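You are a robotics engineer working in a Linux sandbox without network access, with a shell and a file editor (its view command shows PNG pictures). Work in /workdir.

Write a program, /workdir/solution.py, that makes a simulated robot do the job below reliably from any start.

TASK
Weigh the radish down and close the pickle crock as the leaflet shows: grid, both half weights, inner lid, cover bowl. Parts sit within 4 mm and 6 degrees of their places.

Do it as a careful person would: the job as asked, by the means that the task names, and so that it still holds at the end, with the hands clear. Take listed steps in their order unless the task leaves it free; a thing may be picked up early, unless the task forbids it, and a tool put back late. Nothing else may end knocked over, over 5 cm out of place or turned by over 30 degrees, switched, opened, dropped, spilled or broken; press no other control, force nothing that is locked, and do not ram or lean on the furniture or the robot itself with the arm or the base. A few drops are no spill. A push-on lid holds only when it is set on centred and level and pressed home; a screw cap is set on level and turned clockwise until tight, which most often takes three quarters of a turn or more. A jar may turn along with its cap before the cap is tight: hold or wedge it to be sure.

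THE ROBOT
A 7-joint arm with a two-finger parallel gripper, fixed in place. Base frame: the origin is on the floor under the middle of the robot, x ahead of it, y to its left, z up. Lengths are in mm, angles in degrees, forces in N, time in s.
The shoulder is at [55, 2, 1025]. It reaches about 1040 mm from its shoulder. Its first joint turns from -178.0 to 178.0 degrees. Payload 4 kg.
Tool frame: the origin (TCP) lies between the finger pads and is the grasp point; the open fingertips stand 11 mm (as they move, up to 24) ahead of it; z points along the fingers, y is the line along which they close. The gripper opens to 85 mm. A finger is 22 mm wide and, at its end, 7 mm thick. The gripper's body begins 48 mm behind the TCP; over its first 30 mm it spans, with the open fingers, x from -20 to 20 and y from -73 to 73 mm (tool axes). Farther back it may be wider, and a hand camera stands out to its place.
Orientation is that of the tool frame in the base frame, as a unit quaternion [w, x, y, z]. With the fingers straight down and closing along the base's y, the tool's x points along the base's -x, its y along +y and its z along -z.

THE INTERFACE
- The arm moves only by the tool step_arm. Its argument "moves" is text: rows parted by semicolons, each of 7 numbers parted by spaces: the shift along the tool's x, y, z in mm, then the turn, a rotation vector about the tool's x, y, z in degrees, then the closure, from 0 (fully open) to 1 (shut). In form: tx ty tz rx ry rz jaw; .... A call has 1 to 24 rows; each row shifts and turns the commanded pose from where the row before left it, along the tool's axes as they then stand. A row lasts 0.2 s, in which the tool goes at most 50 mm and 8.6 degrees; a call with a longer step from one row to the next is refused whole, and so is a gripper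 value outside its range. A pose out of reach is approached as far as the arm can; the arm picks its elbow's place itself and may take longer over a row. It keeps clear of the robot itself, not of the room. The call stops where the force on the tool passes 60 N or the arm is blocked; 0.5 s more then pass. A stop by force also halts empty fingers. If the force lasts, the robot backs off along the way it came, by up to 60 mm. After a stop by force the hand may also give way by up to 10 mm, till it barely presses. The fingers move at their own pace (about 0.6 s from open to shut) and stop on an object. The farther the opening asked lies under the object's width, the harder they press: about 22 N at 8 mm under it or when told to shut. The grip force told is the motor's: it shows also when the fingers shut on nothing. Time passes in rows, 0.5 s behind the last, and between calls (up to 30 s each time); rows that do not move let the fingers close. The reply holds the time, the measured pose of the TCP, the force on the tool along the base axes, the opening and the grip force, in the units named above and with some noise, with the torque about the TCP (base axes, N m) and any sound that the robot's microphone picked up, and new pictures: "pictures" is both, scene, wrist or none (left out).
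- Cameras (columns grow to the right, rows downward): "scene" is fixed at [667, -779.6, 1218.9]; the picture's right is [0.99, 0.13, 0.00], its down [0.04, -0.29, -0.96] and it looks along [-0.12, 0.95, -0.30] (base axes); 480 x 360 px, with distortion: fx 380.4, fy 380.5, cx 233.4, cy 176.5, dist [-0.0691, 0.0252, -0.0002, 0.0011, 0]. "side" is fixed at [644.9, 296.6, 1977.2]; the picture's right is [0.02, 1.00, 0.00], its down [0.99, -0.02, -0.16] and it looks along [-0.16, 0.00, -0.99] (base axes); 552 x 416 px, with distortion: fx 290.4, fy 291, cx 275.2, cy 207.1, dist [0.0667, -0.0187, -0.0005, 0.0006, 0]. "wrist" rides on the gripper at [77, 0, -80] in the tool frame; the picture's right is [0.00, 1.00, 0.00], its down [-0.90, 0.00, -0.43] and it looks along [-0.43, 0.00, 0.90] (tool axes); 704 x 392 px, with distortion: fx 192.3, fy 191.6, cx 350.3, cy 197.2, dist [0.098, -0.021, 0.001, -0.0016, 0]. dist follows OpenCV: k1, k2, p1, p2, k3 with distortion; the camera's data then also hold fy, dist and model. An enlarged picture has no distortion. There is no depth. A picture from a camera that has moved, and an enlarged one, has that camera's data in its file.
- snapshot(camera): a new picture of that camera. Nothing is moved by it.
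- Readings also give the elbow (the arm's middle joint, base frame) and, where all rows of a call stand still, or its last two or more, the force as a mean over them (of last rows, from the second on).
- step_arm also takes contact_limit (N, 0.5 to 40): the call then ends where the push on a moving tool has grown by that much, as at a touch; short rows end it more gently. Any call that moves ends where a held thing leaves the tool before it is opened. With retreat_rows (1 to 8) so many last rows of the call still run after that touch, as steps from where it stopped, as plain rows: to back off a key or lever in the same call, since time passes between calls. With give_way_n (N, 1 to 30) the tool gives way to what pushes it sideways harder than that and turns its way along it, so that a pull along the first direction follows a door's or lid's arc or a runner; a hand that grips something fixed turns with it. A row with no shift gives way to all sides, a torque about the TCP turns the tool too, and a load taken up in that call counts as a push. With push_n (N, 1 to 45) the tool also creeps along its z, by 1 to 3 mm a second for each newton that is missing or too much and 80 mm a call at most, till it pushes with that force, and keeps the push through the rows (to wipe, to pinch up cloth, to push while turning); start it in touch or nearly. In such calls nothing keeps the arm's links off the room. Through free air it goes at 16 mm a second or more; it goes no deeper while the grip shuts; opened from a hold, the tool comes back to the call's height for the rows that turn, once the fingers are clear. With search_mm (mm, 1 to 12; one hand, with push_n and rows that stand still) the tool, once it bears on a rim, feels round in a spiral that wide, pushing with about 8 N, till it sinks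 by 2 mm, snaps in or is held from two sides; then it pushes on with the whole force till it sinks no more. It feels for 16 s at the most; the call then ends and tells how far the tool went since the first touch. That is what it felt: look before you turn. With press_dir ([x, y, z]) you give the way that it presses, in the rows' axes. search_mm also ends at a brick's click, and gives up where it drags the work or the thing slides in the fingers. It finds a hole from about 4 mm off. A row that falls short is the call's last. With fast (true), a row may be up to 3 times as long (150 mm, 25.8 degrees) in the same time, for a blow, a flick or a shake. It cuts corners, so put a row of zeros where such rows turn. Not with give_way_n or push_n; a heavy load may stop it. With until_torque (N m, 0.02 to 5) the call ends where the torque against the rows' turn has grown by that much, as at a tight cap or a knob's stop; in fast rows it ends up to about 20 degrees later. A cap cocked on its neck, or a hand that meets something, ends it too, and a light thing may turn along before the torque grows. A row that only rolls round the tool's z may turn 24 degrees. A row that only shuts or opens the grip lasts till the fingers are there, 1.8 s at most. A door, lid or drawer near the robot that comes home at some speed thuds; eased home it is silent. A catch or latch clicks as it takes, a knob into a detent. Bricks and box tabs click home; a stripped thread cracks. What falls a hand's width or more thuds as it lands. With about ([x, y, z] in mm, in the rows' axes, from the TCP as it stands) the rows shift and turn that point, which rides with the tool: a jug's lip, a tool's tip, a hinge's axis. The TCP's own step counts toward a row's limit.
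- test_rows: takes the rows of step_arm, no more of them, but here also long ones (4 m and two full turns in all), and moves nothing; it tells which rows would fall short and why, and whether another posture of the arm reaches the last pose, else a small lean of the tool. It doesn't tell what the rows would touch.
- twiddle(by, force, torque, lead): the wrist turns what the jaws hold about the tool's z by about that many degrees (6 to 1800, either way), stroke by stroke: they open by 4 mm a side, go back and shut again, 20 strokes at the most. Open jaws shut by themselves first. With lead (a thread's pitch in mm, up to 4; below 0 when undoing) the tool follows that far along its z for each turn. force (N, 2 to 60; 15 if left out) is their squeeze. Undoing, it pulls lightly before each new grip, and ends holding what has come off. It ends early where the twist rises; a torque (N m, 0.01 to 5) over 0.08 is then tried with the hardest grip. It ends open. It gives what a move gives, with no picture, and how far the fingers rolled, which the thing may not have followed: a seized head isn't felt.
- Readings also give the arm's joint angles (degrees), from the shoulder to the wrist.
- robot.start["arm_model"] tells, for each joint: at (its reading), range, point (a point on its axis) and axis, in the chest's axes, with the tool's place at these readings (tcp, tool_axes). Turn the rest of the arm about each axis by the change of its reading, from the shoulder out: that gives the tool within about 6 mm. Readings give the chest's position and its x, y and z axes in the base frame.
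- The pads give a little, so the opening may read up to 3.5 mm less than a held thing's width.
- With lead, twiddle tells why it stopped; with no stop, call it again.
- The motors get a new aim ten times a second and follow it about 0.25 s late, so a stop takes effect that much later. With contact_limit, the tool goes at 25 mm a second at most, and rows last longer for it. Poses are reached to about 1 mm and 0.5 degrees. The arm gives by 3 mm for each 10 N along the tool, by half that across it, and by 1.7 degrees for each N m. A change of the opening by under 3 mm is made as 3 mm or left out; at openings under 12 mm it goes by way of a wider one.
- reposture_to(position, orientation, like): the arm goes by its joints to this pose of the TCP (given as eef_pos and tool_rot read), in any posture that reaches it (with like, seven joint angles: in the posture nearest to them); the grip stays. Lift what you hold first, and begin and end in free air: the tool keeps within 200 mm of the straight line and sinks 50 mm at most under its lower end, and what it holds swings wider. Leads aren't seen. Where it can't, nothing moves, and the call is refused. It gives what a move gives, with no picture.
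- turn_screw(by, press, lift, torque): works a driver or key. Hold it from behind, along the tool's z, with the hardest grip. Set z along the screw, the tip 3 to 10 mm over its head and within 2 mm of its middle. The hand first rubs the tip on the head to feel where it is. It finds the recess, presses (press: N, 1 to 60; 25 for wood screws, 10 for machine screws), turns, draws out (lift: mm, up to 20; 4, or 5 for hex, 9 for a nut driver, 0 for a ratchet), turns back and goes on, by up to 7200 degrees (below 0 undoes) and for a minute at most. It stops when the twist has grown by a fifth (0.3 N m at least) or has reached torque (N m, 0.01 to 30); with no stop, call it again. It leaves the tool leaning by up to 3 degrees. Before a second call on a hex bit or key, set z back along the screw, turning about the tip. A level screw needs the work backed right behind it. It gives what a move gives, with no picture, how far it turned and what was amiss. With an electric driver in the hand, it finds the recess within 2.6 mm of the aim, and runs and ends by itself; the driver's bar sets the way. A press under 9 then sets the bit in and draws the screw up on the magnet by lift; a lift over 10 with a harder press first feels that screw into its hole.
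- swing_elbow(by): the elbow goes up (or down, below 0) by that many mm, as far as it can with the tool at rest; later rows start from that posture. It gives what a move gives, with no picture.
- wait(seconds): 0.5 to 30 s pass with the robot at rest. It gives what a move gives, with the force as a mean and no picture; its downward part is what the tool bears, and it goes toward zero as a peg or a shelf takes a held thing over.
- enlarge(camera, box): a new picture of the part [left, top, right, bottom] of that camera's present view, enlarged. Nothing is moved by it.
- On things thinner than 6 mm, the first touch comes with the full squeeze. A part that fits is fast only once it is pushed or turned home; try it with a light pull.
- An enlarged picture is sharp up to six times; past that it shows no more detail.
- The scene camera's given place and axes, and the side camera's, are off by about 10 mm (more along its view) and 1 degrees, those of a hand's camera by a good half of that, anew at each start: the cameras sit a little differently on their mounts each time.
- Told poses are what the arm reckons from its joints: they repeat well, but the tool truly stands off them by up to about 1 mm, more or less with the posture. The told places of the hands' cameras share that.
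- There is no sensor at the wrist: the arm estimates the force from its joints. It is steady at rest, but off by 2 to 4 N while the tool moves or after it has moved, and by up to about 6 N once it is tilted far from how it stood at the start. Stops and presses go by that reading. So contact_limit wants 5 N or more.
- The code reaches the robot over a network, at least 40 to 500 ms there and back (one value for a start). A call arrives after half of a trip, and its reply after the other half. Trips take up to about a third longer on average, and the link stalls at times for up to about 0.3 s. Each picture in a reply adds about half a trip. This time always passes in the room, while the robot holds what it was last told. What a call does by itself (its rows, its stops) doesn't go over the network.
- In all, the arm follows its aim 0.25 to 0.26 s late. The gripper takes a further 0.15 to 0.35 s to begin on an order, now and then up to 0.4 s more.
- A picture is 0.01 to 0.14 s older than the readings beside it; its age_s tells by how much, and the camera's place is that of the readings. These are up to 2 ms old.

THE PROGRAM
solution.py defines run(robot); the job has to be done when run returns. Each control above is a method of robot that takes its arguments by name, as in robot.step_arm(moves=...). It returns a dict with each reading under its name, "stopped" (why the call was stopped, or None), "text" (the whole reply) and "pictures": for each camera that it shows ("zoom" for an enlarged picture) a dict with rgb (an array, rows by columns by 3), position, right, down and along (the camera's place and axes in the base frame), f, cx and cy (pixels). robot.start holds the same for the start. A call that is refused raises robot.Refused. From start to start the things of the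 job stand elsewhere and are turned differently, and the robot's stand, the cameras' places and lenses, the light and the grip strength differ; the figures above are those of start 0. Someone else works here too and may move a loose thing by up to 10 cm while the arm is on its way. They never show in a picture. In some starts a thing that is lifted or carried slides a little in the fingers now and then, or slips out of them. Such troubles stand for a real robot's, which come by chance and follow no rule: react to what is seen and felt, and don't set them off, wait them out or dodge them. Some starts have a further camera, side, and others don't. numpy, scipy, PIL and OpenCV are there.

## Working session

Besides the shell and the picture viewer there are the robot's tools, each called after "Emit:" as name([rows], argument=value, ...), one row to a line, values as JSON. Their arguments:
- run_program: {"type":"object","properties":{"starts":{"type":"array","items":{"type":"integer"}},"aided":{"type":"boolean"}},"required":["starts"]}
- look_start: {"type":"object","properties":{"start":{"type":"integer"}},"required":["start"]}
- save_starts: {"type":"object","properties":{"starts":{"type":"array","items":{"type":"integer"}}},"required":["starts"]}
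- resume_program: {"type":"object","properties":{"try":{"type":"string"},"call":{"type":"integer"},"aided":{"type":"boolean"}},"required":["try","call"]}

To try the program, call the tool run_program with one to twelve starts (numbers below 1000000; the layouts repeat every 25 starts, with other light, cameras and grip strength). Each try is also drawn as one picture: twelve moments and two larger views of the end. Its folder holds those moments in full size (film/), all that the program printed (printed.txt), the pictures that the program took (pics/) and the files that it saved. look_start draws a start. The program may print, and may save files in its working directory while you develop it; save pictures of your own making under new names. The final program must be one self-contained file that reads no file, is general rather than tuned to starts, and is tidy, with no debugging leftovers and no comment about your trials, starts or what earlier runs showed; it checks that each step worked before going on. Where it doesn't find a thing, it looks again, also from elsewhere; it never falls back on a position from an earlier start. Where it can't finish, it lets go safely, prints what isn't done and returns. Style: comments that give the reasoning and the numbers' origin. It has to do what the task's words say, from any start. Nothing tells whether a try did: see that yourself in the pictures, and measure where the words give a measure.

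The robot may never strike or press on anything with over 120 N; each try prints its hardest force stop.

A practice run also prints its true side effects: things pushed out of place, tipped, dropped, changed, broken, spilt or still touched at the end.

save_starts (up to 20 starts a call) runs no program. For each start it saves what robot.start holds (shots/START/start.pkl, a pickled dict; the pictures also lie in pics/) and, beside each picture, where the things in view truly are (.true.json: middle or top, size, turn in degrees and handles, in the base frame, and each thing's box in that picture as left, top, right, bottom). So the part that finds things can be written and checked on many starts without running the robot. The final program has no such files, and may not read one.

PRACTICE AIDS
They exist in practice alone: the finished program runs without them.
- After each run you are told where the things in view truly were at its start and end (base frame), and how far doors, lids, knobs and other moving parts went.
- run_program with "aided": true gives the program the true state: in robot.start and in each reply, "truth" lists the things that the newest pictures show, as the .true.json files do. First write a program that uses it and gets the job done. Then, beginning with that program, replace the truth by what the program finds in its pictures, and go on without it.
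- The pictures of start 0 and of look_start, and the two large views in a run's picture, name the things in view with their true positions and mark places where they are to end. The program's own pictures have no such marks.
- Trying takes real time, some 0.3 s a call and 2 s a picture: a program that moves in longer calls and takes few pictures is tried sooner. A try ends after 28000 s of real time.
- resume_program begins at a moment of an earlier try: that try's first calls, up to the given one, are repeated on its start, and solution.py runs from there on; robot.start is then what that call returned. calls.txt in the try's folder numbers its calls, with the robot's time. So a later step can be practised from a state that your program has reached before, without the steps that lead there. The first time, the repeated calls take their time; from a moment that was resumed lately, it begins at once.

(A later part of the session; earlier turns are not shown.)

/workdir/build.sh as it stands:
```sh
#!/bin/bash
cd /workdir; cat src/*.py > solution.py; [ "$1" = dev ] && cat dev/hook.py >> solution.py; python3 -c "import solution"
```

Emit:
run_program(starts=[171737,181738,191739,201740,211741,221742,231743,241744,251745,261746,271747,281748])

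```text
start 171737: the program ran to its end; ended at 257 s after 131 calls; force stops 0; side effects: none; picture: runs/036_start171737/film.png
truly, at the start (base frame, mm): bamboo grid middle [308.0, 69.0, 754.0], turned 96.0 degrees; half weight middle [399.0, 213.0, 756.0], turned 62.0 degrees; half weight middle [328.0, 379.0, 756.0], turned -30.0 degrees; inner lid middle [331.0, -351.0, 755.0], turned -37.0 degrees; cover bowl middle [552.0, -313.0, 784.0], turned -73.0 degrees; pickle crock middle [480.0, -100.0, 824.0], turned -90.0 degrees
truly, at the end (base frame, mm): bamboo grid middle [480.0, -101.0, 872.0], turned -91.0 degrees; half weight middle [451.0, -100.0, 879.0], turned 89.0 degrees; half weight middle [508.0, -101.0, 879.0], turned -90.0 degrees; inner lid middle [479.0, -100.0, 916.0], turned 23.0 degrees; cover bowl middle [479.0, -100.0, 916.0], turned -43.0 degrees; pickle crock middle [480.0, -100.0, 824.0], turned -90.0 degrees
The grid stopped 5 mm over its seat.
The radish is weighed down and the crock is closed.

start 181738: the program ran to its end; ended at 234 s after 123 calls; force stops 0; side effects: none; picture: runs/036_start181738/film.png
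truly, at the start (base frame, mm): bamboo grid middle [280.0, 586.0, 754.0], turned -59.0 degrees; half weight middle [145.0, 429.0, 756.0], turned 128.0 degrees; half weight middle [150.0, 658.0, 756.0], turned -45.0 degrees; inner lid middle [605.0, 326.0, 755.0], turned 161.0 degrees; cover bowl middle [561.0, 69.0, 784.0], turned -50.0 degrees; pickle crock middle [410.0, 410.0, 824.0], turned -45.0 degrees
truly, at the end (base frame, mm): bamboo grid middle [410.0, 412.0, 872.0], turned -46.0 degrees; half weight middle [431.0, 431.0, 879.0], turned -46.0 degrees; half weight middle [390.0, 391.0, 879.0], turned 134.0 degrees; inner lid middle [410.0, 410.0, 916.0], turned 175.0 degrees; cover bowl middle [410.0, 410.0, 916.0], turned -6.0 degrees; pickle crock middle [410.0, 410.0, 824.0], turned -45.0 degrees
The radish is weighed down and the crock is closed.

start 191739: the program ran to its end; ended at 278 s after 126 calls; force stops 0; side effects: none; picture: runs/036_start191739/film.png
truly, at the start (base frame, mm): bamboo grid middle [366.0, -56.0, 754.0], turned -6.0 degrees; half weight middle [552.0, 226.0, 756.0], turned -96.0 degrees; half weight middle [470.0, 305.0, 756.0], turned -105.0 degrees; inner lid middle [369.0, -214.0, 755.0], turned -9.0 degrees; cover bowl middle [464.0, -398.0, 784.0], turned 19.0 degrees; pickle crock middle [530.0, 0.0, 824.0], turned -90.0 degrees
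truly, at the end (base frame, mm): bamboo grid middle [531.0, 0.0, 872.0], turned 90.0 degrees; half weight middle [559.0, 0.0, 879.0], turned -90.0 degrees; half weight middle [502.0, 1.0, 879.0], turned 90.0 degrees; inner lid middle [530.0, 0.0, 916.0], turned 21.0 degrees; cover bowl middle [531.0, 0.0, 916.0], turned 49.0 degrees; pickle crock middle [530.0, 0.0, 824.0], turned -90.0 degrees
The radish is weighed down and the crock is closed.

start 201740: the program ran to its end; ended at 222 s after 122 calls; force stops 0; side effects: none; picture: runs/036_start201740/film.png
truly, at the start (base frame, mm): bamboo grid middle [338.0, 390.0, 754.0], turned 81.0 degrees; half weight middle [278.0, 541.0, 756.0], turned -106.0 degrees; half weight middle [178.0, 597.0, 756.0], turned 68.0 degrees; inner lid middle [434.0, 110.0, 755.0], turned 9.0 degrees; cover bowl middle [611.0, 7.0, 784.0], turned -114.0 degrees
truly, at the end (base frame, mm): bamboo grid middle [515.0, 304.0, 872.0], turned -45.0 degrees; half weight middle [495.0, 284.0, 879.0], turned 135.0 degrees; half weight middle [537.0, 325.0, 879.0], turned -45.0 degrees; inner lid middle [516.0, 305.0, 916.0], turned 23.0 degrees; cover bowl middle [517.0, 304.0, 916.0], turned -70.0 degrees; pickle crock middle [516.0, 304.0, 824.0], turned -45.0 degrees
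The radish is weighed down and the crock is closed.

start 211741: the program ran to its end; ended at 255 s after 126 calls; force stops 0; side effects: none; picture: runs/036_start211741/film.png
truly, at the start (base frame, mm): bamboo grid middle [331.0, 619.0, 754.0], turned -134.0 degrees; half weight middle [177.0, 572.0, 756.0], turned 88.0 degrees; half weight middle [45.0, 738.0, 756.0], turned 148.0 degrees; inner lid middle [640.0, 372.0, 755.0], turned 25.0 degrees; cover bowl middle [682.0, 173.0, 784.0], turned -139.0 degrees; pickle crock middle [445.0, 446.0, 824.0], turned -45.0 degrees
truly, at the end (base frame, mm): bamboo grid middle [444.0, 446.0, 872.0], turned -45.0 degrees; half weight middle [425.0, 425.0, 879.0], turned 134.0 degrees; half weight middle [465.0, 465.0, 879.0], turned -46.0 degrees; inner lid middle [445.0, 445.0, 916.0], turned 40.0 degrees; cover bowl middle [445.0, 445.0, 916.0], turned -124.0 degrees; pickle crock middle [445.0, 446.0, 824.0], turned -45.0 degrees
The radish is weighed down and the crock is closed.

start 221742: the program ran to its end; ended at 251 s after 131 calls; force stops 0; side effects: none; picture: runs/036_start221742/film.png
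truly, at the start (base frame, mm): bamboo grid middle [247.0, 287.0, 754.0], turned -35.0 degrees; half weight middle [310.0, 478.0, 756.0], turned 2.0 degrees; half weight middle [97.0, 587.0, 756.0], turned -133.0 degrees; inner lid middle [654.0, 215.0, 755.0], turned -47.0 degrees; cover bowl middle [741.0, -27.0, 784.0], turned 89.0 degrees; pickle crock middle [481.0, 340.0, 824.0], turned -45.0 degrees
truly, at the end (base frame, mm): bamboo grid middle [481.0, 340.0, 872.0], turned 134.0 degrees; half weight middle [502.0, 360.0, 879.0], turned -46.0 degrees; half weight middle [460.0, 319.0, 879.0], turned 134.0 degrees; inner lid middle [481.0, 339.0, 916.0], turned -33.0 degrees; cover bowl middle [480.0, 339.0, 916.0], turned 134.0 degrees; pickle crock middle [481.0, 340.0, 824.0], turned -45.0 degrees
The grid stopped 7 mm over its seat.
The radish is weighed down and the crock is closed.

start 231743: the program ran to its end; ended at 225 s after 122 calls; force stops 0; side effects: none; picture: runs/036_start231743/film.png
truly, at the start (base frame, mm): bamboo grid middle [236.0, 628.0, 754.0], turned 177.0 degrees; half weight middle [245.0, 384.0, 756.0], turned -113.0 degrees; half weight middle [45.0, 673.0, 756.0], turned -74.0 degrees; inner lid middle [573.0, 312.0, 755.0], turned -8.0 degrees; cover bowl middle [643.0, 86.0, 784.0], turned -96.0 degrees; pickle crock middle [410.0, 481.0, 824.0], turned -45.0 degrees
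truly, at the end (base frame, mm): bamboo grid middle [409.0, 481.0, 872.0], turned -45.0 degrees; half weight middle [429.0, 501.0, 879.0], turned -45.0 degrees; half weight middle [389.0, 461.0, 879.0], turned 135.0 degrees; inner lid middle [409.0, 481.0, 916.0], turned 6.0 degrees; cover bowl middle [410.0, 481.0, 916.0], turned -51.0 degrees; pickle crock middle [410.0, 481.0, 824.0], turned -45.0 degrees
The radish is weighed down and the crock is closed.

start 241744: the program ran to its end; ended at 239 s after 134 calls; force stops 0; side effects: none; picture: runs/036_start241744/film.png
truly, at the start (base frame, mm): bamboo grid middle [217.0, 340.0, 754.0], turned -109.0 degrees; half weight middle [322.0, 428.0, 756.0], turned 1.0 degrees; half weight middle [152.0, 639.0, 756.0], turned -40.0 degrees; inner lid middle [563.0, 53.0, 755.0], turned -162.0 degrees; cover bowl middle [771.0, 115.0, 784.0], turned 138.0 degrees
truly, at the end (base frame, mm): bamboo grid middle [481.0, 340.0, 872.0], turned 135.0 degrees; half weight middle [460.0, 320.0, 879.0], turned 135.0 degrees; half weight middle [501.0, 360.0, 879.0], turned -46.0 degrees; inner lid middle [481.0, 340.0, 916.0], turned -118.0 degrees; cover bowl middle [482.0, 340.0, 916.0], turned 178.0 degrees; pickle crock middle [481.0, 340.0, 824.0], turned -45.0 degrees
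Trouble with the grid: it is no longer where it was.
The radish is weighed down and the crock is closed.

start 251745: the program ran to its end; ended at 204 s after 125 calls; force stops 0; side effects: none; picture: runs/036_start251745/film.png
truly, at the start (base frame, mm): bamboo grid middle [334.0, 211.0, 754.0], turned -161.0 degrees; half weight middle [397.0, 401.0, 756.0], turned 14.0 degrees; half weight middle [145.0, 441.0, 756.0], turned 138.0 degrees; inner lid middle [591.0, 94.0, 755.0], turned -72.0 degrees; cover bowl middle [797.0, -88.0, 784.0], turned -113.0 degrees; pickle crock middle [516.0, 304.0, 824.0], turned -45.0 degrees; leaflet middle [415.0, 671.0, 873.0], turned -36.0 degrees
truly, at the end (base frame, mm): bamboo grid middle [518.0, 305.0, 872.0], turned 135.0 degrees; half weight middle [537.0, 324.0, 879.0], turned -45.0 degrees; half weight middle [496.0, 285.0, 879.0], turned 134.0 degrees; inner lid middle [516.0, 304.0, 916.0], turned -26.0 degrees; cover bowl middle [516.0, 303.0, 916.0], turned -68.0 degrees; pickle crock middle [516.0, 304.0, 824.0], turned -45.0 degrees
The radish is weighed down and the crock is closed.

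start 261746: the program ran to its end; ended at 263 s after 134 calls; force stops 0; side effects: none; picture: runs/036_start261746/film.png
truly, at the start (base frame, mm): bamboo grid middle [356.0, 44.0, 754.0], turned -36.0 degrees; half weight middle [503.0, 194.0, 756.0], turned -22.0 degrees; half weight middle [367.0, 224.0, 756.0], turned -118.0 degrees; inner lid middle [630.0, -327.0, 755.0], turned 12.0 degrees; cover bowl middle [434.0, -554.0, 784.0], turned 32.0 degrees; pickle crock middle [480.0, -150.0, 824.0], turned -90.0 degrees
truly, at the end (base frame, mm): bamboo grid middle [480.0, -151.0, 872.0], turned -90.0 degrees; half weight middle [508.0, -150.0, 879.0], turned -91.0 degrees; half weight middle [451.0, -150.0, 879.0], turned 90.0 degrees; inner lid middle [480.0, -151.0, 916.0], turned 12.0 degrees; cover bowl middle [480.0, -150.0, 916.0], turned 62.0 degrees; pickle crock middle [480.0, -150.0, 824.0], turned -90.0 degrees
Trouble with the half weight: it is no longer where it was.
The radish is weighed down and the crock is closed.

start 271747: the program ran to its end; ended at 212 s after 123 calls; force stops 0; side effects: none; picture: runs/036_start271747/film.png
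truly, at the start (base frame, mm): bamboo grid middle [124.0, 439.0, 754.0], turned -70.0 degrees; half weight middle [211.0, 548.0, 756.0], turned -157.0 degrees; half weight middle [23.0, 744.0, 756.0], turned -146.0 degrees; inner lid middle [456.0, 239.0, 755.0], turned -43.0 degrees; cover bowl middle [584.0, 28.0, 784.0], turned 119.0 degrees; pickle crock middle [375.0, 445.0, 824.0], turned -45.0 degrees
truly, at the end (base frame, mm): bamboo grid middle [374.0, 446.0, 872.0], turned -45.0 degrees; half weight middle [354.0, 425.0, 879.0], turned 135.0 degrees; half weight middle [396.0, 466.0, 879.0], turned -45.0 degrees; inner lid middle [375.0, 446.0, 916.0], turned -28.0 degrees; cover bowl middle [375.0, 445.0, 916.0], turned 164.0 degrees; pickle crock middle [375.0, 445.0, 824.0], turned -45.0 degrees
The radish is weighed down and the crock is closed.

start 281748: the program ran to its end; ended at 289 s after 134 calls; force stops 0; side effects: none; picture: runs/036_start281748/film.png
truly, at the start (base frame, mm): bamboo grid middle [398.0, 64.0, 754.0], turned 26.0 degrees; half weight middle [416.0, 278.0, 756.0], turned 150.0 degrees; half weight middle [438.0, 490.0, 756.0], turned 155.0 degrees; inner lid middle [400.0, -169.0, 755.0], turned -79.0 degrees; cover bowl middle [438.0, -389.0, 784.0], turned -70.0 degrees; pickle crock middle [580.0, 0.0, 824.0], turned -90.0 degrees
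truly, at the end (base frame, mm): bamboo grid middle [580.0, 0.0, 872.0], turned 90.0 degrees; half weight middle [610.0, 0.0, 879.0], turned -90.0 degrees; half weight middle [551.0, 0.0, 879.0], turned 90.0 degrees; inner lid middle [580.0, 0.0, 916.0], turned -48.0 degrees; cover bowl middle [580.0, 0.0, 916.0], turned -10.0 degrees; pickle crock middle [580.0, 0.0, 824.0], turned -90.0 degrees
Trouble with the grid: it is no longer where it was.
The radish is weighed down and the crock is closed.
```

```bash
cd /workdir; ./build.sh; grep -nE 'development|pickle as|open\(|_say|truth|FORCE|DROP' solution.py; wc -l solution.py; awk 'length>106{print FNR": "length}' solution.py; tail -c 200 solution.py | cat -A | tail -3; sed -n '/^# Looking/,$p' solution.py
```

```text
1172 solution.py
        job.clear_hand()$
        missing = ", ".join(shape.name for shape in parts[len(job.placed):])$
        print(f"Not done, as {trouble}. Not in place: {missing}.")$
# Looking
# ---------------------------------------------------------------------------

LOOK_HEIGHT = 300.0     # of the TCP over the table: the tips clear the leaflet, the tallest thing
FOUND = 0.5             # a fit counts if it finds this share of the edges; wood grain mimics 0.3

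# Where to search from, as (azimuth, distance) round the shoulder. A view covers some 800 mm, so
# three span the reach ahead of the robot. The second round looks from elsewhere and farther aside.
SURVEYS = ([(-40, 440), (10, 440), (60, 440)],
           [(-75, 480), (-45, 620), (-15, 330), (15, 620), (45, 330), (75, 620), (105, 480)])


class Eyes:
    """Moves the wrist camera about and measures things in its pictures."""

    def __init__(self, robot, arm):
        self.robot, self.arm = robot, arm
        self.told_mounts = []
        self.mount = None                       # the camera's true pose on the tool
        self.whole = self.view(robot.start["pictures"]["wrist"])        # for the full picture's pixels
        self.surveyed = []                      # wide views to search for things
        self.visited = []                       # (shape, place) that these views show but are used up
        self.table = None                       # its height

    def view(self, picture):
        # The camera's told pose is finer than the tool's reading, so the tool's is taken from it.
        axes = Rotation.from_matrix(np.array([picture["right"], picture["down"], picture["along"]]).T)
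        told = pose(picture["position"], axes.as_rotvec(degrees=True))
        mount = inv(self.arm.tool) @ told
        self.told_mounts.append([mount[:3, 3], turn_of(mount)])
        mount = pose(*np.median(self.told_mounts, axis=0))
        if self.mount is None:
            self.mount = mount
        return View(picture, told @ inv(mount), self.mount, self.arm.opening)

    def wide(self):
        return self.view(self.robot.snapshot(camera="wrist")["pictures"]["wrist"])

    def enlarged(self, points):
        """An enlarged picture that holds these points."""
        pixels = self.whole.pixels(apply(inv(self.arm.tool @ self.mount), points))
        low = np.clip(pixels.min(0), 0, self.whole.size - 40)
        high = np.clip(pixels.max(0), low + 40, self.whole.size)
        reply = self.robot.enlarge(camera="wrist", box=[int(v) for v in (*low, *high)])
        return self.view(reply["pictures"]["zoom"])

    def close_up(self, *things):
        """An enlarged picture of these (shape, place), with 12 mm to spare all round."""
        spare = lattice(*[(-12, 12)] * 2, [0])[:, None]
        return self.enlarged(np.vstack([(apply(place, shape.edges[:, :3]) + spare).reshape(-1, 3)
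                                        for shape, place in things]))

    def calibrate(self):
        """Find the camera's true place on the hand from where the open fingers appear.

        It is told to about 6 mm across its view, twice that along it, and 0.6 degrees. The first
        fit spans nearly three times these shifts; the second, on a better picture, adds the turns.
        """
        for ranges in ((16, 16, 36, 0, 0, 0), (1.5, 1.5, 2, 1.2, 1.2, 1.2)):
            view = self.enlarged(apply(self.arm.tool, lattice((-20, 25), (-62, 62), (-32, 20))))
            seen, share = view.fit(view.fingers, view.tool, ranges, pivot=view.eye)
            if share < 0.4:
                return False
            self.mount = inv(seen) @ view.eye
        return share > 0.6

    def station(self, azimuth, distance):
        """A pose round the shoulder in which the camera, set 25 degrees askew, looks straight down."""
        # 105 mm over the shoulder is the hand's height at rest, well over all on the table.
        return fingers_down(self.arm.shoulder + distance * heading(azimuth) + 105 * UP, azimuth, 25)

    def survey(self, stations):
        """Take wide views from these (azimuth, distance), beginning at the nearer end."""
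        arm, self.surveyed, self.visited = self.arm, [], []
        calibrated = self.table is not None
        if arm.azimuth(arm.tool[:3, 3]) > (stations[0][0] + stations[-1][0]) / 2:
            stations = stations[::-1]
        for azimuth, distance in stations:
            goal = self.station(azimuth, distance)
            if self.surveyed or arm.reposture(goal):        # the first move also sets the elbow up
                arm.travel(goal)
            calibrated = calibrated or self.calibrate()
            self.surveyed.append(self.wide())
        if not calibrated:
            raise Trouble("the fingers do not show as they should in the wrist camera")

    def look_down_on(self, shape, place):
        """Bring the camera over a thing, leaning the hand as little as its reach allows."""
        target = place[:3, 3] + shape.level * UP
        for pitch in sorted(range(-20, 46, 5), key=abs):
            tool = fingers_down(target, self.arm.azimuth(target), pitch)
            # The thing comes between the tool's axis and the camera, which is 77 mm off it.
            tool = shifted(tool, -48 * tool[:3, 0])
            tool = shifted(tool, (place[2, 3] + LOOK_HEIGHT - tool[2, 3]) * tool[:3, 2] / tool[2, 2])
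            if self.arm.reaches(tool):
                self.arm.travel(tool)
                return self.wide()
        raise Trouble(f"the {shape.name} is out of reach")

    def inspect(self, shape, near, others):
        """The exact place of a thing on the table at or about a place, or None."""
        for _ in range(4):
            view = self.look_down_on(shape, near)
            # It may have been moved by 100 mm since it was seen.
            seen = [place for score, place in spot(view, shape, near[2, 3])
                    if score > 0.25 and gap(place, near) < 130]
            if not seen:
                return None
            place = seen[0]
            if gap(place, near) < 45:           # else the fingers may hide it: look again from over it
                # Spotting is good to a few cells and to its steps in height and turn.
                ranges = (12, 12, 20 * (shape is CROCK), 0, 0, 15 * bool(shape.period))
                place, share = self.close_up((shape, place)).fit(shape, place, ranges, others)
                # The crock's size in the picture gives the table's height; repeat till that stands.
                if abs(place[2, 3] - near[2, 3]) < 2:
                    return place if share > FOUND else None
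            near = place
        return None

    def sightings(self, shape, tables):
        """The places in the survey that are worth a closer look, best first."""
        seen = [s for view in self.surveyed for table in tables for s in spot(view, shape, table)]
        for score, place in sorted(seen, key=lambda s: -s[0]):
            new = all(s is not shape or gap(p, place) > 50 for s, p in self.visited)
            if score > 0.3 and new and norm((place[:3, 3] - self.arm.shoulder)[:2]) < self.arm.reach:
                self.visited.append((shape, place))
                yield place

    def find(self, shape, others=(), hints=()):
        """Find a thing: about the hinted places or else in the views at hand, then in new ones."""
        for near in hints:
            place = self.inspect(shape, at_height(near, self.table), others)
            if place is not None:
                return place
        for stations in SURVEYS if hints else (None, *SURVEYS):
            if stations:
                self.survey(stations)
            # Till the crock has given the table's height, all heights of a work top are tried.
            tables = [self.table] if self.table else self.arm.shoulder[2] - np.arange(180, 400, 15)
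            for near in itertools.islice(self.sightings(shape, tables), 3):
                place = self.inspect(shape, near, others)
                if place is not None:
                    self.table = self.table or place[2, 3]
                    return place
        raise Trouble(f"the {shape.name} is nowhere to be seen")


# ---------------------------------------------------------------------------
# The job
# ---------------------------------------------------------------------------

CARRY = NECK_Z + 35     # a carried part's underside over the table; it may slide down a little
HOVER = NECK_Z + 14     # the same while it is lined up with the crock
SPARE = 1.5             # the least room for the hand: poses are reached to about 1 mm
# Leans of the hand between its pads. They give it reach, and keep its body off the neck while it
# holds a weight's knob, which is off centre. Below -27 the camera would come too near the table.
PITCHES = range(-27, 46, 3)
# Turns off the usual grips, for a part in a tight spot. The pads square the light grid's bar as
# they shut; turned by 20 degrees, it takes up 17 mm of their 28 mm opening.
TWISTS = (0, -10, 10, -20, 20)


def grip_on(shape, yaw, pitch, shift):
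    """The tool's pose in a part's frame. A pitch turns the pads about a point 8 mm up the handle."""
    middle = np.array(shape.handle) + [shift, 0, 8]
    # The tips' corners are rounded, but one of them dips with the pitch; keep it as high.
    dip = 7 * np.sin(np.radians(abs(pitch))) - 8 * (1 - np.cos(np.radians(pitch)))
    return fingers_down(middle + dip * UP, yaw, pitch) @ pose((0, 0, 8 - fingertip(shape.width)))


class Job:
    """Plans, makes and checks the moves that bring each part into the crock."""

    def __init__(self, robot):
        self.arm = Arm(robot)
        self.eyes = Eyes(robot, self.arm)
        self.crock = None       # its place, with x along the table
        self.placed = []        # (shape, its place in the crock's frame)
        self.taken = None       # while a part is held: (shape, the way up from where it may be put back)
        self.free_spot = None   # where the first part lay, so that there is room on the table

    def prepare(self):
        crock = self.eyes.find(CROCK)
        self.crock = upright(crock[:3, 3], table_bearing(self.eyes.surveyed, self.eyes.table))

    def stack(self):
        """The crock and what is in it, as (shape, place)."""
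        return [(CROCK, self.crock), *((shape, self.crock @ place) for shape, place in self.placed)]

    # ----- Planning

    def seats(self, shape):
        """Where the next part may go."""
        if shape is not WEIGHT:
            # The leaflet shows the grid's bar along the table; the round parts may have any turn.
            yaws = range(0, 360, shape.period or 30)
            return [self.crock @ upright(shape.seat * UP, yaw) for yaw in yaws]
        grid, seats = self.placed[0][1], []
        for yaw in (yaw_of(grid), yaw_of(grid) + 180):
            outward = heading(yaw + 90)
            # Half way between touching the bar, wherever the grid lies, and touching the neck.
            shift = (grid[:3, 3] @ outward + BAR[1] - WEIGHT_FLAT + NECK_BORE - WEIGHT_RADIUS) / 2
            if all(place[:3, 1] @ outward < 0 for _, place in self.placed[1:]):
                seats.append(self.crock @ upright(shift * outward + shape.seat * UP, yaw))
        return seats

    def seat_near(self, shape, place):
        """The seat that is turned most like this place."""
        return min(self.seats(shape), key=lambda seat: abs(wrap(yaw_of(seat) - yaw_of(place))))

    def room(self, tool, points):
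        """How far the hand stays from the grid's bar and from the crock, taken as a plain ring."""
        p = apply(inv(self.crock) @ tool, points)
        r = radius_of(p)
        room = np.max([NECK_BORE - r, r - RIM_RADIUS - 1, p[:, 2] - NECK_Z], axis=0)
        if self.placed:
            bar = np.abs(apply(inv(self.placed[0][1]), p)) - BAR
            room = np.minimum(room, bar.max(1) + 1)         # the loose grid may give way by 1 mm
        return room.min()

    def way_out(self, shape, place, tool):
        """The hand's poses from a grip up to carrying height."""
        # A part that lies nearly under the crock's rim is lifted a little away from it.
        apart = gap(place, self.crock)
        aside = max(0, RIM_RADIUS + shape.radius + 12 - apart) * (apart > RIM_RADIUS)
        aside = aside * heading(bearing(place[:3, 3] - self.crock[:3, 3]))
        rise = self.eyes.table + CARRY - place[2, 3]
        # The arm reaches less far up there: once over the other parts, it may draw in.
        top = shifted(tool, rise * UP + aside)
        inward = -heading(self.arm.azimuth(top[:3, 3]))
        drawn = next((d * inward for d in (0, 15, 30, 45, -15, -30)
                      if self.arm.reaches(shifted(top, d * inward))), 0 * inward)
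        # If that brings the part near the crock, it first has to be over the rim.
        clear = gap(shifted(place, aside + drawn), self.crock) > RIM_RADIUS + shape.radius + 10
        lifted = shifted(tool, min(rise, 100 if clear else RIM_Z + 15) * UP + aside)
        return [tool, lifted, shifted(top, drawn)]

    def plan(self, shape, place, seats, twists=(0,)):
        """The best (grip, seat) that serves both to take the part and to set it down, or None."""
        arm, options = self.arm, []
        taking, leaving = (hand_points(w) for w in (self.take_opening(shape, place), shape.width + 8))
        for yaw, twist, pitch, shift in lattice(shape.grip_yaws, twists, PITCHES, shape.grip_shifts):
            grip = grip_on(shape, yaw + twist, pitch, shift)
            room = self.room(place @ grip, taking)
            if room < SPARE or not arm.reaches(place @ grip):
                continue
            # In degrees of pitch: a tight fit costs most, then a wound-up wrist.
            cost = abs(pitch) + (abs(shift) + abs(twist)) / 2 + max(0, 15 - room)
            cost += (arm.roll(place @ grip) / 70) ** 2
            if shape is WEIGHT:                 # from over its flat side the camera sees the bar too
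                cost += 2 * heading(yaw)[1] + 0.1 * abs(wrap(yaw - 90, 180))
            for seat in seats:
                options.append((cost + (arm.roll(seat @ grip) / 70) ** 2, grip, seat))
        for _, grip, seat in sorted(options, key=lambda option: option[0]):
            way = self.way_out(shape, place, place @ grip)
            over = at_height(seat, self.eyes.table + CARRY) @ grip
            if (self.room(seat @ grip, leaving) > SPARE
                    and all(map(arm.reaches, [*way, over, seat @ grip]))
                    and all(map(arm.reaches, arm.path(way[-1], over)))):
                return grip, seat
        return None

    def take_opening(self, shape, place):
        """10 mm to spare on each side of the handle, or 4 inside the crock."""
        return shape.width + (20 if gap(place, self.crock) > RIM_RADIUS else 8)

    # ----- Handling

    def check_held(self, shape):
        # The pads give, so the opening may read 3.5 mm under the handle's width.
        if not -4 < self.arm.opening - shape.width < 3:
            raise Trouble(f"the fingers read {self.arm.opening:.0f} mm, so they do not hold its handle")

    def take(self, shape, place, grip):
        """Grip the part and lift it. Returns its pose in the tool frame."""
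        arm = self.arm
        _, lifted, top = self.way_out(shape, place, place @ grip)
        arm.asked_opening = self.take_opening(shape, place)
        arm.travel(top)
        # Down by touch, in case something has been moved, for a last look from 25 mm over the handle.
        # The force reading is off by up to 6 N, so the limits for a touch are no lower than that.
        if arm.move(lifted, shifted(place @ grip, 45 * UP), step=20, contact_limit=12):
            raise Trouble("the hand met something on its way down")
        ranges = (5, 5, 0, 0, 0, 5 * bool(shape.period))
        place, share = self.eyes.close_up((shape, place)).fit(shape, place, ranges, self.stack())
        if share < FOUND:
            raise Trouble("it is no longer where it was")
        way = self.way_out(shape, place, place @ grip)
        arm.move(shifted(way[0], 30 * UP))
        arm.move(way[0], step=5, contact_limit=8)
        if arm.tool[2, 3] > way[0][2, 3] + 6:               # a lower touch leaves enough of it to grip
            raise Trouble("the fingers did not get down beside its handle")
        self.taken = shape, way
        arm.set_opening(0)
        self.check_held(shape)
        held = inv(arm.tool) @ place
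        held[1, 3] -= apply(held, shape.handle)[1]          # the pads have centred the handle
        stopped = arm.move(shifted(arm.aim, 10 * UP), *way[1:], step=25)
        self.check_held(shape)
        if stopped and arm.tool[2, 3] < way[2][2, 3] - 10:
            raise Trouble(f"stopped while lifting it ({stopped})")
        return held

    def line_up(self, shape, held, seat):
        """Hold the part right over its seat, measuring it and the crock in the same picture."""
        arm = self.arm
        for _ in range(5):
            view = self.eyes.close_up((shape, arm.tool @ held), (CROCK, self.crock))
            # Between the pads it can slide down and turn about its handle, but it stays level.
            place, ranges = view.tool @ held, (2.5, 0, 16, 0, 0, 15 * bool(shape.period))
            pivot = upright(apply(place, shape.handle), arm.split(view.tool)[0])
            place, share = view.fit(shape, place, ranges, pivot=pivot)
            if share < FOUND:
                raise Trouble("it does not show between the fingers as it should")
            held = inv(view.tool) @ place
            if not self.measure_crock(view, [(shape, place)]):
                raise Trouble("the crock is no longer where it was")
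            seat = self.seat_near(shape, seat)
            # A weight passes the neck's lip 4 mm towards the bar, where it has room to spare.
            hover = at_height(seat @ pose((0, -4 * (shape is WEIGHT), 0)), self.eyes.table + HOVER)
            # The last correction is left unchecked only if it is small: 2 mm aside and 2 degrees.
            lined_up = (gap(place, hover) < 2 and norm(turn_of(inv(hover) @ place)) < 2
                        and place[2, 3] < hover[2, 3] + 6)
            arm.travel(hover @ inv(held))
            self.check_held(shape)
            if lined_up:
                return held, seat
        raise Trouble("it would not line up with the crock")

    def insert(self, shape, held, seat):
        """Carry the part over, lower it by touch, and let go once it bears at its seat's height."""
        arm = self.arm
        for _ in range(4):
            arm.travel(at_height(seat, self.eyes.table + CARRY) @ inv(held))
            self.check_held(shape)
            held, seat = self.line_up(shape, held, seat)
            seated = seat @ inv(held)
            way = [shifted(seated, 8 * UP)]
            if shape is WEIGHT:                 # it steps out just over the bar, which stands 23 mm high
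                way[:0] = at_height(arm.aim, seated[2, 3] + 34), shifted(seated, 29 * UP)
            # The last stretch goes at 15 mm/s, as a stop takes 0.25 s to take effect.
            touched = (arm.move(*way, step=10, contact_limit=8)
                       or arm.move(shifted(seated, -8 * UP), step=3, contact_limit=6))
            self.check_held(shape)
            if touched and arm.tool[2, 3] < seated[2, 3] + 3.5:         # within the task's 4 mm
                self.taken = None
                arm.set_opening(shape.width + 8)
                return
            print(f"The {shape.name} stopped {arm.tool[2, 3] - seated[2, 3]:.0f} mm over its seat.")
            arm.travel(at_height(arm.aim @ held, self.eyes.table + CARRY) @ inv(held))
        raise Trouble("it would not go down into its seat")

    def carry(self, shape, place):
        """Take the part to its seat, or else to where it can be had better. True if it was seated."""
        seats = self.seats(shape)
        if self.free_spot is None:
            self.free_spot = place[:3, 3]
        if plan := self.plan(shape, place, seats):
            self.insert(shape, self.take(shape, place, plan[0]), plan[1])
            return True
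        # No grip that reaches it here fits into the crock too, so it is put down turned and taken anew.
        spots = [upright(self.free_spot, yaw) for yaw in range(0, 360, 45)]
        spots = [spot for spot in spots if self.plan(shape, spot, seats)]
        plan = self.plan(shape, place, spots, TWISTS)
        if not plan:
            raise Trouble("the arm finds no way to grip it there")
        grip, spot = plan
        self.take(shape, place, grip)
        self.taken = shape, self.way_out(shape, spot, spot @ grip)
        return False

    def rise(self):
        """Go straight up, drawing in as far as the arm needs, till the hand clears the crock."""
        arm = self.arm
        if arm.aim[2, 3] < self.eyes.table + LOOK_HEIGHT - 5:
            top = at_height(arm.aim, self.eyes.table + LOOK_HEIGHT)
            tops = (shifted(top, -d * heading(arm.azimuth(top[:3, 3]))) for d in range(0, 90, 10))
            first = at_height(arm.aim, min(arm.aim[2, 3] + 90, top[2, 3]))
            arm.move(first, next((t for t in tops if arm.reaches(t)), top), step=25)

    def clear_hand(self):
        """Put back what the fingers still hold, open them and take the hand up."""
        arm = self.arm
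        if self.taken:
            (shape, way), self.taken = self.taken, None
            arm.set_opening(0)                  # if the part has just slipped out, they are still closing
            if arm.opening > 3 and norm(arm.tool[:3, 3] - way[0][:3, 3]) > 5:
                over = shifted(way[2], 10 * UP)
                arm.move(at_height(arm.aim, max(arm.aim[2, 3], over[2, 3])), over)
                arm.move(way[1], shifted(way[0], -5 * UP), step=10, contact_limit=8)
            arm.set_opening(min(85, max(arm.opening, shape.width) + 8))
        if self.eyes.table:
            self.rise()

    def withdraw(self):
        """Take the hand well away from the closed crock."""
        self.arm.move(self.eyes.station(self.arm.azimuth(self.crock[:3, 3]), 350))

    # ----- Checking

    def measure_crock(self, view, others=()):
        """Bring the crock's place up to date. False if it is not about where it was."""
        crock, share = view.fit(CROCK, self.crock, (6, 6, 0, 0, 0, 0), [*self.stack()[1:], *others])
        if share > FOUND:
            self.crock = crock
        return share > FOUND

    def look_in_crock(self, shape):
        """Where the part lies in the crock, or None if it is not there."""
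        eyes = self.eyes
        wide, view = eyes.look_down_on(CROCK, self.crock), eyes.close_up((CROCK, self.crock))
        if not self.measure_crock(view):
            self.crock = upright(eyes.find(CROCK, hints=[self.crock])[:3, 3], yaw_of(self.crock))
            wide, view = eyes.look_down_on(CROCK, self.crock), eyes.close_up((CROCK, self.crock))
        seats, ranges = self.seats(shape), (7, 7, 2, 0, 0, 8 * bool(shape.period))
        if shape is GRID:
            # It may have fallen in with any turn. Bare radish strips can mimic 0.45 of its edges.
            guesses = [seats[0] @ pose(turn=yaw * UP) for yaw in range(0, 180, 15)]
            model, least = SUNK_GRID, 0.6
        else:
            # The other parts' edges are much like those under them, so their colour has to agree too.
            # The lid needs most of it, as the open neck's shade is nearly as dark as its glaze.
            seats = seats if shape is WEIGHT else seats[:1]
            guesses = [s for s in seats if likeness(wide, shape, s) > (0.68 if shape is LID else 0.35)]
            model, least = shape, FOUND
        fits = (view.fit(model, guess, ranges, self.stack()) for guess in guesses)
        place = next((at_height(place, seats[0][2, 3]) for place, share in fits if share > least), None)
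        if shape is WEIGHT and place is not None:           # it may have nudged the grid
            others = [*self.stack()[::2], (shape, place)]
            grid, share = view.fit(SUNK_GRID, self.stack()[1][1], (3, 3, 0, 0, 0, 3), others)
            if share > FOUND:
                self.placed[0] = GRID, inv(self.crock) @ grid
        return place

    def is_seated(self, shape, place):
        """Within the task's 4 mm and 6 degrees, less what the camera may be off."""
        seat = self.seat_near(shape, place)
        turned = abs(wrap(yaw_of(place) - yaw_of(seat))) * bool(shape.period)
        return gap(place, seat) < 3 and turned < 4.5

    def put(self, shape):
        """Get one part into its place, from wherever it is after each try."""
        place, hints = None, []
        for _ in range(8):
            try:
                if place is None:
                    place = self.eyes.find(shape, self.stack(), hints)
                lowered = self.carry(shape, place)
            except Trouble as trouble:
                lowered = False
                print(f"Trouble with the {shape.name}: {trouble}.")
            self.clear_hand()
            # If it is not in the crock, it is most likely under the hand or about where it lay.
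            hints = [] if place is None else [self.arm.tool, place]
            place = self.look_in_crock(shape)
            # Only touch tells that it is fully down, so a part that fell into its seat is set in again.
            if lowered and place is not None and self.is_seated(shape, place):
                self.placed.append((shape, inv(self.crock) @ place))
                return
        raise Trouble(f"the {shape.name} could not be seated")


def run(robot):
    job, parts = Job(robot), [GRID, WEIGHT, WEIGHT, LID, BOWL]
    try:
        job.prepare()
        for shape in parts:
            job.put(shape)
        job.withdraw()
        print("The radish is weighed down and the crock is closed.")
    except (Trouble, robot.Refused) as trouble:
        job.clear_hand()
        missing = ", ".join(shape.name for shape in parts[len(job.placed):])
        print(f"Not done, as {trouble}. Not in place: {missing}.")
```

```bash
cd /workdir; python3 - <<'E'
def edit(fn,pairs):
    s=open(fn).read()
    for a,b in pairs:
        assert s.count(a)==1,(fn,a,s.count(a))
        s=s.replace(a,b)
    open(fn,'w').write(s)
edit('src/f_job.py',[
('''# Leans of the hand between its pads. They give it reach, and keep its body off the neck while it
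# holds a weight's knob, which is off centre. Below -27 the camera would come too near the table.
''','''# Leans of the hand about the line between its pads. They add reach, and keep its body off the crock
# when a part lies beside it. Below -27 the camera would come too near the table.
'''),
('''this share of the edges; wood grain mimics 0.3''','''this share of the edges; chance gives about 0.3'''),
('''            # The lid needs most of it, as the open neck's shade is nearly as dark as its glaze.
''','''            # The lid needs the most, as the open neck has the same glaze and is dark inside.
'''),
])
E
./build.sh; grep -cE 'development|pickle as|open\(|_say|truth' solution.py; grep -niE '#.*(trial|earlier run|\bstart [0-9]|debug|todo)' solution.py; md5sum solution.py; head -24 solution.py; ls runs | grep -cE 'start(50[0-2][0-9])$'
```

```text
0
a0d4f52d8c1fe010bbc20f1a8a5a0094  solution.py
"""Close the pickle crock as its leaflet shows: grid, both half weights, inner lid, cover bowl.

The neck leaves the grid only 2.5 mm all round, and the fixed cameras are off by 10 mm. So all is
measured with the wrist camera, whose place on the hand is first corrected from the fingers in
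its picture. Things are spotted by colour and outline in wide views, then measured by fitting a
model of their edges to an enlarged picture.

Each part is measured again just before it is gripped, and once more in the fingers together with
the crock, so that neither a moved thing nor a slide in the grip matters. It is lowered by touch,
released only when it bears at its seat's height, and then checked from above. Whenever a check
fails, the part is looked for anew and taken again.
"""

import itertools
from dataclasses import dataclass, replace
from functools import cached_property, lru_cache

import cv2
import numpy as np
from scipy.optimize import least_squares
from scipy.spatial.transform import Rotation

# ---------------------------------------------------------------------------
# Poses: 4 x 4 matrices, mm and degrees
0
```

Emit:
run_program(starts=[5024])

```text
start 5024: the program ran to its end; ended at 228 s after 123 calls; force stops 0; side effects: none; picture: runs/037_start5024/film.png
truly, at the start (base frame, mm): bamboo grid middle [318.0, 432.0, 754.0], turned -142.0 degrees; half weight middle [242.0, 628.0, 756.0], turned 11.0 degrees; half weight middle [129.0, 493.0, 756.0], turned -30.0 degrees; inner lid middle [695.0, 312.0, 755.0], turned -40.0 degrees; cover bowl middle [753.0, 20.0, 784.0], turned 173.0 degrees; pickle crock middle [516.0, 375.0, 824.0], turned -45.0 degrees
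truly, at the end (base frame, mm): bamboo grid middle [516.0, 375.0, 872.0], turned 135.0 degrees; half weight middle [497.0, 355.0, 879.0], turned 135.0 degrees; half weight middle [536.0, 394.0, 879.0], turned -45.0 degrees; inner lid middle [516.0, 375.0, 916.0], turned -25.0 degrees; cover bowl middle [516.0, 376.0, 916.0], turned -142.0 degrees; pickle crock middle [516.0, 375.0, 824.0], turned -45.0 degrees
The radish is weighed down and the crock is closed.
```

Emit:
run_program(starts=[5000,5002,5004,5006,5008,5010,5012,5014,5016,5018,5020,5022])

```text
start 5000: the program ran to its end; ended at 242 s after 141 calls; force stops 0; side effects: none; picture: runs/038_start5000/film.png
truly, at the start (base frame, mm): bamboo grid middle [271.0, 277.0, 754.0], turned 91.0 degrees; half weight middle [383.0, 413.0, 756.0], turned 43.0 degrees; half weight middle [103.0, 477.0, 756.0], turned -79.0 degrees; inner lid middle [705.0, 168.0, 755.0], turned -124.0 degrees; cover bowl middle [836.0, 21.0, 784.0], turned 167.0 degrees; pickle crock middle [516.0, 304.0, 824.0], turned -45.0 degrees
truly, at the end (base frame, mm): bamboo grid middle [516.0, 304.0, 872.0], turned -46.0 degrees; half weight middle [536.0, 323.0, 879.0], turned -46.0 degrees; half weight middle [495.0, 284.0, 879.0], turned 134.0 degrees; inner lid middle [515.0, 304.0, 916.0], turned -80.0 degrees; cover bowl middle [516.0, 303.0, 916.0], turned -150.0 degrees; pickle crock middle [516.0, 304.0, 824.0], turned -45.0 degrees
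Trouble with the grid: the fingers read 0 mm, so they do not hold its handle.
The radish is weighed down and the crock is closed.

start 5002: the program ran to its end; ended at 339 s after 175 calls; force stops 0; side effects: none; picture: runs/038_start5002/film.png
truly, at the start (base frame, mm): bamboo grid middle [249.0, 444.0, 754.0], turned -25.0 degrees; half weight middle [250.0, 631.0, 756.0], turned 24.0 degrees; half weight middle [123.0, 590.0, 756.0], turned 98.0 degrees; inner lid middle [320.0, 207.0, 755.0], turned -171.0 degrees; cover bowl middle [601.0, 76.0, 784.0], turned 97.0 degrees
truly, at the end (base frame, mm): bamboo grid middle [446.0, 375.0, 872.0], turned 135.0 degrees; half weight middle [425.0, 354.0, 879.0], turned 135.0 degrees; half weight middle [466.0, 395.0, 879.0], turned -45.0 degrees; inner lid middle [445.0, 375.0, 916.0], turned -151.0 degrees; cover bowl middle [446.0, 375.0, 916.0], turned 144.0 degrees; pickle crock middle [445.0, 375.0, 824.0], turned -45.0 degrees
Trouble with the grid: it is no longer where it was.
Trouble with the half weight: the fingers read 0 mm, so they do not hold its handle.
Trouble with the inner lid: the fingers read 0 mm, so they do not hold its handle.
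The cover bowl stopped 8 mm over its seat.
The radish is weighed down and the crock is closed.

start 5004: the program ran to its end; ended at 256 s after 141 calls; force stops 0; side effects: none; picture: runs/038_start5004/film.png
truly, at the start (base frame, mm): bamboo grid middle [505.0, 185.0, 754.0], turned -77.0 degrees; half weight middle [498.0, 335.0, 756.0], turned 62.0 degrees; half weight middle [381.0, 481.0, 756.0], turned 49.0 degrees; inner lid middle [410.0, -280.0, 755.0], turned 60.0 degrees; cover bowl middle [576.0, -326.0, 784.0], turned 93.0 degrees; pickle crock middle [580.0, 0.0, 824.0], turned -90.0 degrees
truly, at the end (base frame, mm): bamboo grid middle [580.0, 0.0, 872.0], turned 90.0 degrees; half weight middle [608.0, 0.0, 879.0], turned -90.0 degrees; half weight middle [551.0, 0.0, 879.0], turned 90.0 degrees; inner lid middle [580.0, 0.0, 916.0], turned 90.0 degrees; cover bowl middle [581.0, 0.0, 916.0], turned 119.0 degrees; pickle crock middle [580.0, 0.0, 824.0], turned -90.0 degrees
Trouble with the cover bowl: the fingers read 0 mm, so they do not hold its handle.
The radish is weighed down and the crock is closed.

start 5006: the program ran to its end; ended at 290 s after 151 calls; force stops 0; side effects: none; picture: runs/038_start5006/film.png
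truly, at the start (base frame, mm): bamboo grid middle [446.0, 55.0, 754.0], turned 96.0 degrees; half weight middle [544.0, 196.0, 756.0], turned -78.0 degrees; half weight middle [492.0, 319.0, 756.0], turned 135.0 degrees; inner lid middle [546.0, -351.0, 755.0], turned -80.0 degrees; cover bowl middle [543.0, -583.0, 784.0], turned 68.0 degrees; pickle crock middle [480.0, -150.0, 824.0], turned -90.0 degrees
truly, at the end (base frame, mm): bamboo grid middle [480.0, -150.0, 872.0], turned -90.0 degrees; half weight middle [507.0, -150.0, 879.0], turned -90.0 degrees; half weight middle [451.0, -149.0, 879.0], turned 90.0 degrees; inner lid middle [480.0, -150.0, 916.0], turned -83.0 degrees; cover bowl middle [480.0, -150.0, 916.0], turned 98.0 degrees; pickle crock middle [480.0, -150.0, 824.0], turned -90.0 degrees
Trouble with the grid: it is no longer where it was.
Trouble with the inner lid: the fingers read 0 mm, so they do not hold its handle.
The radish is weighed down and the crock is closed.

start 5008: the program ran to its end; ended at 244 s after 123 calls; force stops 0; side effects: none; picture: runs/038_start5008/film.png
truly, at the start (base frame, mm): bamboo grid middle [293.0, -110.0, 754.0], turned -102.0 degrees; half weight middle [411.0, 145.0, 756.0], turned 150.0 degrees; half weight middle [363.0, 278.0, 756.0], turned 47.0 degrees; inner lid middle [392.0, -355.0, 755.0], turned 58.0 degrees; cover bowl middle [444.0, -530.0, 784.0], turned -97.0 degrees; pickle crock middle [480.0, -150.0, 824.0], turned -90.0 degrees
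truly, at the end (base frame, mm): bamboo grid middle [481.0, -151.0, 872.0], turned -91.0 degrees; half weight middle [509.0, -151.0, 879.0], turned -90.0 degrees; half weight middle [452.0, -150.0, 879.0], turned 86.0 degrees; inner lid middle [480.0, -150.0, 916.0], turned 88.0 degrees; cover bowl middle [480.0, -150.0, 916.0], turned -67.0 degrees; pickle crock middle [480.0, -150.0, 824.0], turned -90.0 degrees
The radish is weighed down and the crock is closed.

start 5010: the program ran to its end; ended at 260 s after 138 calls; force stops 0; side effects: none; picture: runs/038_start5010/film.png
truly, at the start (base frame, mm): bamboo grid middle [272.0, 291.0, 754.0], turned 83.0 degrees; half weight middle [171.0, 549.0, 756.0], turned -12.0 degrees; half weight middle [137.0, 722.0, 756.0], turned 57.0 degrees; inner lid middle [387.0, 111.0, 755.0], turned -21.0 degrees; cover bowl middle [602.0, 10.0, 784.0], turned 122.0 degrees; pickle crock middle [410.0, 410.0, 824.0], turned -45.0 degrees
truly, at the end (base frame, mm): bamboo grid middle [410.0, 411.0, 872.0], turned 135.0 degrees; half weight middle [430.0, 431.0, 879.0], turned -45.0 degrees; half weight middle [390.0, 391.0, 879.0], turned 135.0 degrees; inner lid middle [411.0, 411.0, 916.0], turned -6.0 degrees; cover bowl middle [409.0, 410.0, 916.0], turned 162.0 degrees; pickle crock middle [410.0, 410.0, 824.0], turned -45.0 degrees
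Trouble with the cover bowl: the fingers read 20 mm, so they do not hold its handle.
The radish is weighed down and the crock is closed.

start 5012: the program ran to its end; ended at 270 s after 149 calls; force stops 0; side effects: none; picture: runs/038_start5012/film.png
truly, at the start (base frame, mm): bamboo grid middle [308.0, 69.0, 754.0], turned 96.0 degrees; half weight middle [399.0, 213.0, 756.0], turned 62.0 degrees; half weight middle [328.0, 379.0, 756.0], turned -30.0 degrees; inner lid middle [331.0, -351.0, 755.0], turned -37.0 degrees; cover bowl middle [552.0, -313.0, 784.0], turned -73.0 degrees; pickle crock middle [480.0, -100.0, 824.0], turned -90.0 degrees
truly, at the end (base frame, mm): bamboo grid middle [481.0, -99.0, 872.0], turned -90.0 degrees; half weight middle [451.0, -99.0, 879.0], turned 90.0 degrees; half weight middle [509.0, -100.0, 879.0], turned -90.0 degrees; inner lid middle [479.0, -100.0, 916.0], turned 29.0 degrees; cover bowl middle [480.0, -100.0, 916.0], turned -43.0 degrees; pickle crock middle [480.0, -100.0, 824.0], turned -90.0 degrees
Trouble with the half weight: it is no longer where it was.
Trouble with the half weight: the fingers read 0 mm, so they do not hold its handle.
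The radish is weighed down and the crock is closed.

start 5014: the program ran to its end; ended at 228 s after 131 calls; force stops 0; side effects: none; picture: runs/038_start5014/film.png
truly, at the start (base frame, mm): bamboo grid middle [366.0, -56.0, 754.0], turned -6.0 degrees; half weight middle [552.0, 226.0, 756.0], turned -96.0 degrees; half weight middle [470.0, 306.0, 756.0], turned -105.0 degrees; inner lid middle [369.0, -214.0, 755.0], turned -9.0 degrees; cover bowl middle [464.0, -398.0, 784.0], turned 19.0 degrees; pickle crock middle [530.0, 0.0, 824.0], turned -90.0 degrees; leaflet middle [735.0, 437.0, 873.0], turned -83.0 degrees
truly, at the end (base frame, mm): bamboo grid middle [530.0, -1.0, 872.0], turned -90.0 degrees; half weight middle [558.0, 0.0, 879.0], turned -90.0 degrees; half weight middle [501.0, 0.0, 879.0], turned 90.0 degrees; inner lid middle [530.0, 0.0, 916.0], turned 21.0 degrees; cover bowl middle [530.0, 0.0, 916.0], turned 49.0 degrees; pickle crock middle [530.0, 0.0, 824.0], turned -90.0 degrees
The radish is weighed down and the crock is closed.

start 5016: the program ran to its end; ended at 295 s after 167 calls; force stops 0; side effects: none; picture: runs/038_start5016/film.png
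truly, at the start (base frame, mm): bamboo grid middle [331.0, 619.0, 754.0], turned -134.0 degrees; half weight middle [177.0, 572.0, 756.0], turned 88.0 degrees; half weight middle [45.0, 738.0, 756.0], turned 148.0 degrees; inner lid middle [640.0, 372.0, 755.0], turned 25.0 degrees; cover bowl middle [682.0, 173.0, 784.0], turned -139.0 degrees; pickle crock middle [445.0, 446.0, 824.0], turned -45.0 degrees
truly, at the end (base frame, mm): bamboo grid middle [446.0, 445.0, 872.0], turned -45.0 degrees; half weight middle [426.0, 427.0, 879.0], turned 135.0 degrees; half weight middle [466.0, 466.0, 879.0], turned -45.0 degrees; inner lid middle [446.0, 446.0, 916.0], turned 35.0 degrees; cover bowl middle [446.0, 446.0, 916.0], turned -102.0 degrees; pickle crock middle [445.0, 446.0, 824.0], turned -45.0 degrees
Trouble with the grid: the fingers read 0 mm, so they do not hold its handle.
Trouble with the grid: it is no longer where it was.
Trouble with the cover bowl: the fingers read 35 mm, so they do not hold its handle.
The radish is weighed down and the crock is closed.

start 5018: the program ran to its end; ended at 754 s after 335 calls; force stops 0; side effects: none; picture: runs/038_start5018/film.png
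truly, at the start (base frame, mm): bamboo grid middle [236.0, 628.0, 754.0], turned 177.0 degrees; half weight middle [245.0, 384.0, 756.0], turned -113.0 degrees; half weight middle [45.0, 673.0, 756.0], turned -74.0 degrees; inner lid middle [573.0, 312.0, 755.0], turned -8.0 degrees; cover bowl middle [643.0, 86.0, 784.0], turned -96.0 degrees
truly, at the end (base frame, mm): bamboo grid middle [409.0, 481.0, 872.0], turned -45.0 degrees; half weight middle [390.0, 461.0, 879.0], turned 136.0 degrees; half weight middle [429.0, 501.0, 879.0], turned -44.0 degrees; inner lid middle [573.0, 312.0, 755.0], turned -8.0 degrees; cover bowl middle [643.0, 86.0, 784.0], turned -96.0 degrees; pickle crock middle [410.0, 481.0, 824.0], turned -45.0 degrees
Trouble with the half weight: it is no longer where it was.
Trouble with the half weight: the half weight is nowhere to be seen.
Trouble with the half weight: the half weight is nowhere to be seen.
Trouble with the half weight: the half weight is nowhere to be seen.
Trouble with the half weight: the half weight is nowhere to be seen.
Trouble with the half weight: the half weight is nowhere to be seen.
Trouble with the half weight: the half weight is nowhere to be seen.
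Trouble with the half weight: the half weight is nowhere to be seen.
Not done, as the half weight could not be seated. Not in place: half weight, inner lid, cover bowl.

start 5020: the program ran to its end; ended at 244 s after 122 calls; force stops 0; side effects: none; picture: runs/038_start5020/film.png
truly, at the start (base frame, mm): bamboo grid middle [334.0, 211.0, 754.0], turned -161.0 degrees; half weight middle [397.0, 401.0, 756.0], turned 14.0 degrees; half weight middle [145.0, 441.0, 756.0], turned 138.0 degrees; inner lid middle [591.0, 94.0, 755.0], turned -72.0 degrees; cover bowl middle [797.0, -88.0, 784.0], turned -113.0 degrees; pickle crock middle [516.0, 304.0, 824.0], turned -45.0 degrees
truly, at the end (base frame, mm): bamboo grid middle [516.0, 304.0, 872.0], turned 135.0 degrees; half weight middle [536.0, 324.0, 879.0], turned -45.0 degrees; half weight middle [495.0, 283.0, 879.0], turned 135.0 degrees; inner lid middle [517.0, 305.0, 916.0], turned -27.0 degrees; cover bowl middle [516.0, 304.0, 916.0], turned -68.0 degrees; pickle crock middle [516.0, 304.0, 824.0], turned -45.0 degrees
The radish is weighed down and the crock is closed.

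start 5022: the program ran to its end; ended at 230 s after 122 calls; force stops 0; side effects: none; picture: runs/038_start5022/film.png
truly, at the start (base frame, mm): bamboo grid middle [124.0, 439.0, 754.0], turned -70.0 degrees; half weight middle [211.0, 548.0, 756.0], turned -157.0 degrees; half weight middle [23.0, 744.0, 756.0], turned -146.0 degrees; inner lid middle [456.0, 239.0, 755.0], turned -43.0 degrees; cover bowl middle [584.0, 28.0, 784.0], turned 119.0 degrees
truly, at the end (base frame, mm): bamboo grid middle [374.0, 447.0, 872.0], turned -45.0 degrees; half weight middle [394.0, 466.0, 879.0], turned -46.0 degrees; inner lid middle [375.0, 446.0, 916.0], turned -28.0 degrees; cover bowl middle [374.0, 446.0, 916.0], turned 164.0 degrees; pickle crock middle [375.0, 446.0, 824.0], turned -45.0 degrees
The radish is weighed down and the crock is closed.
```

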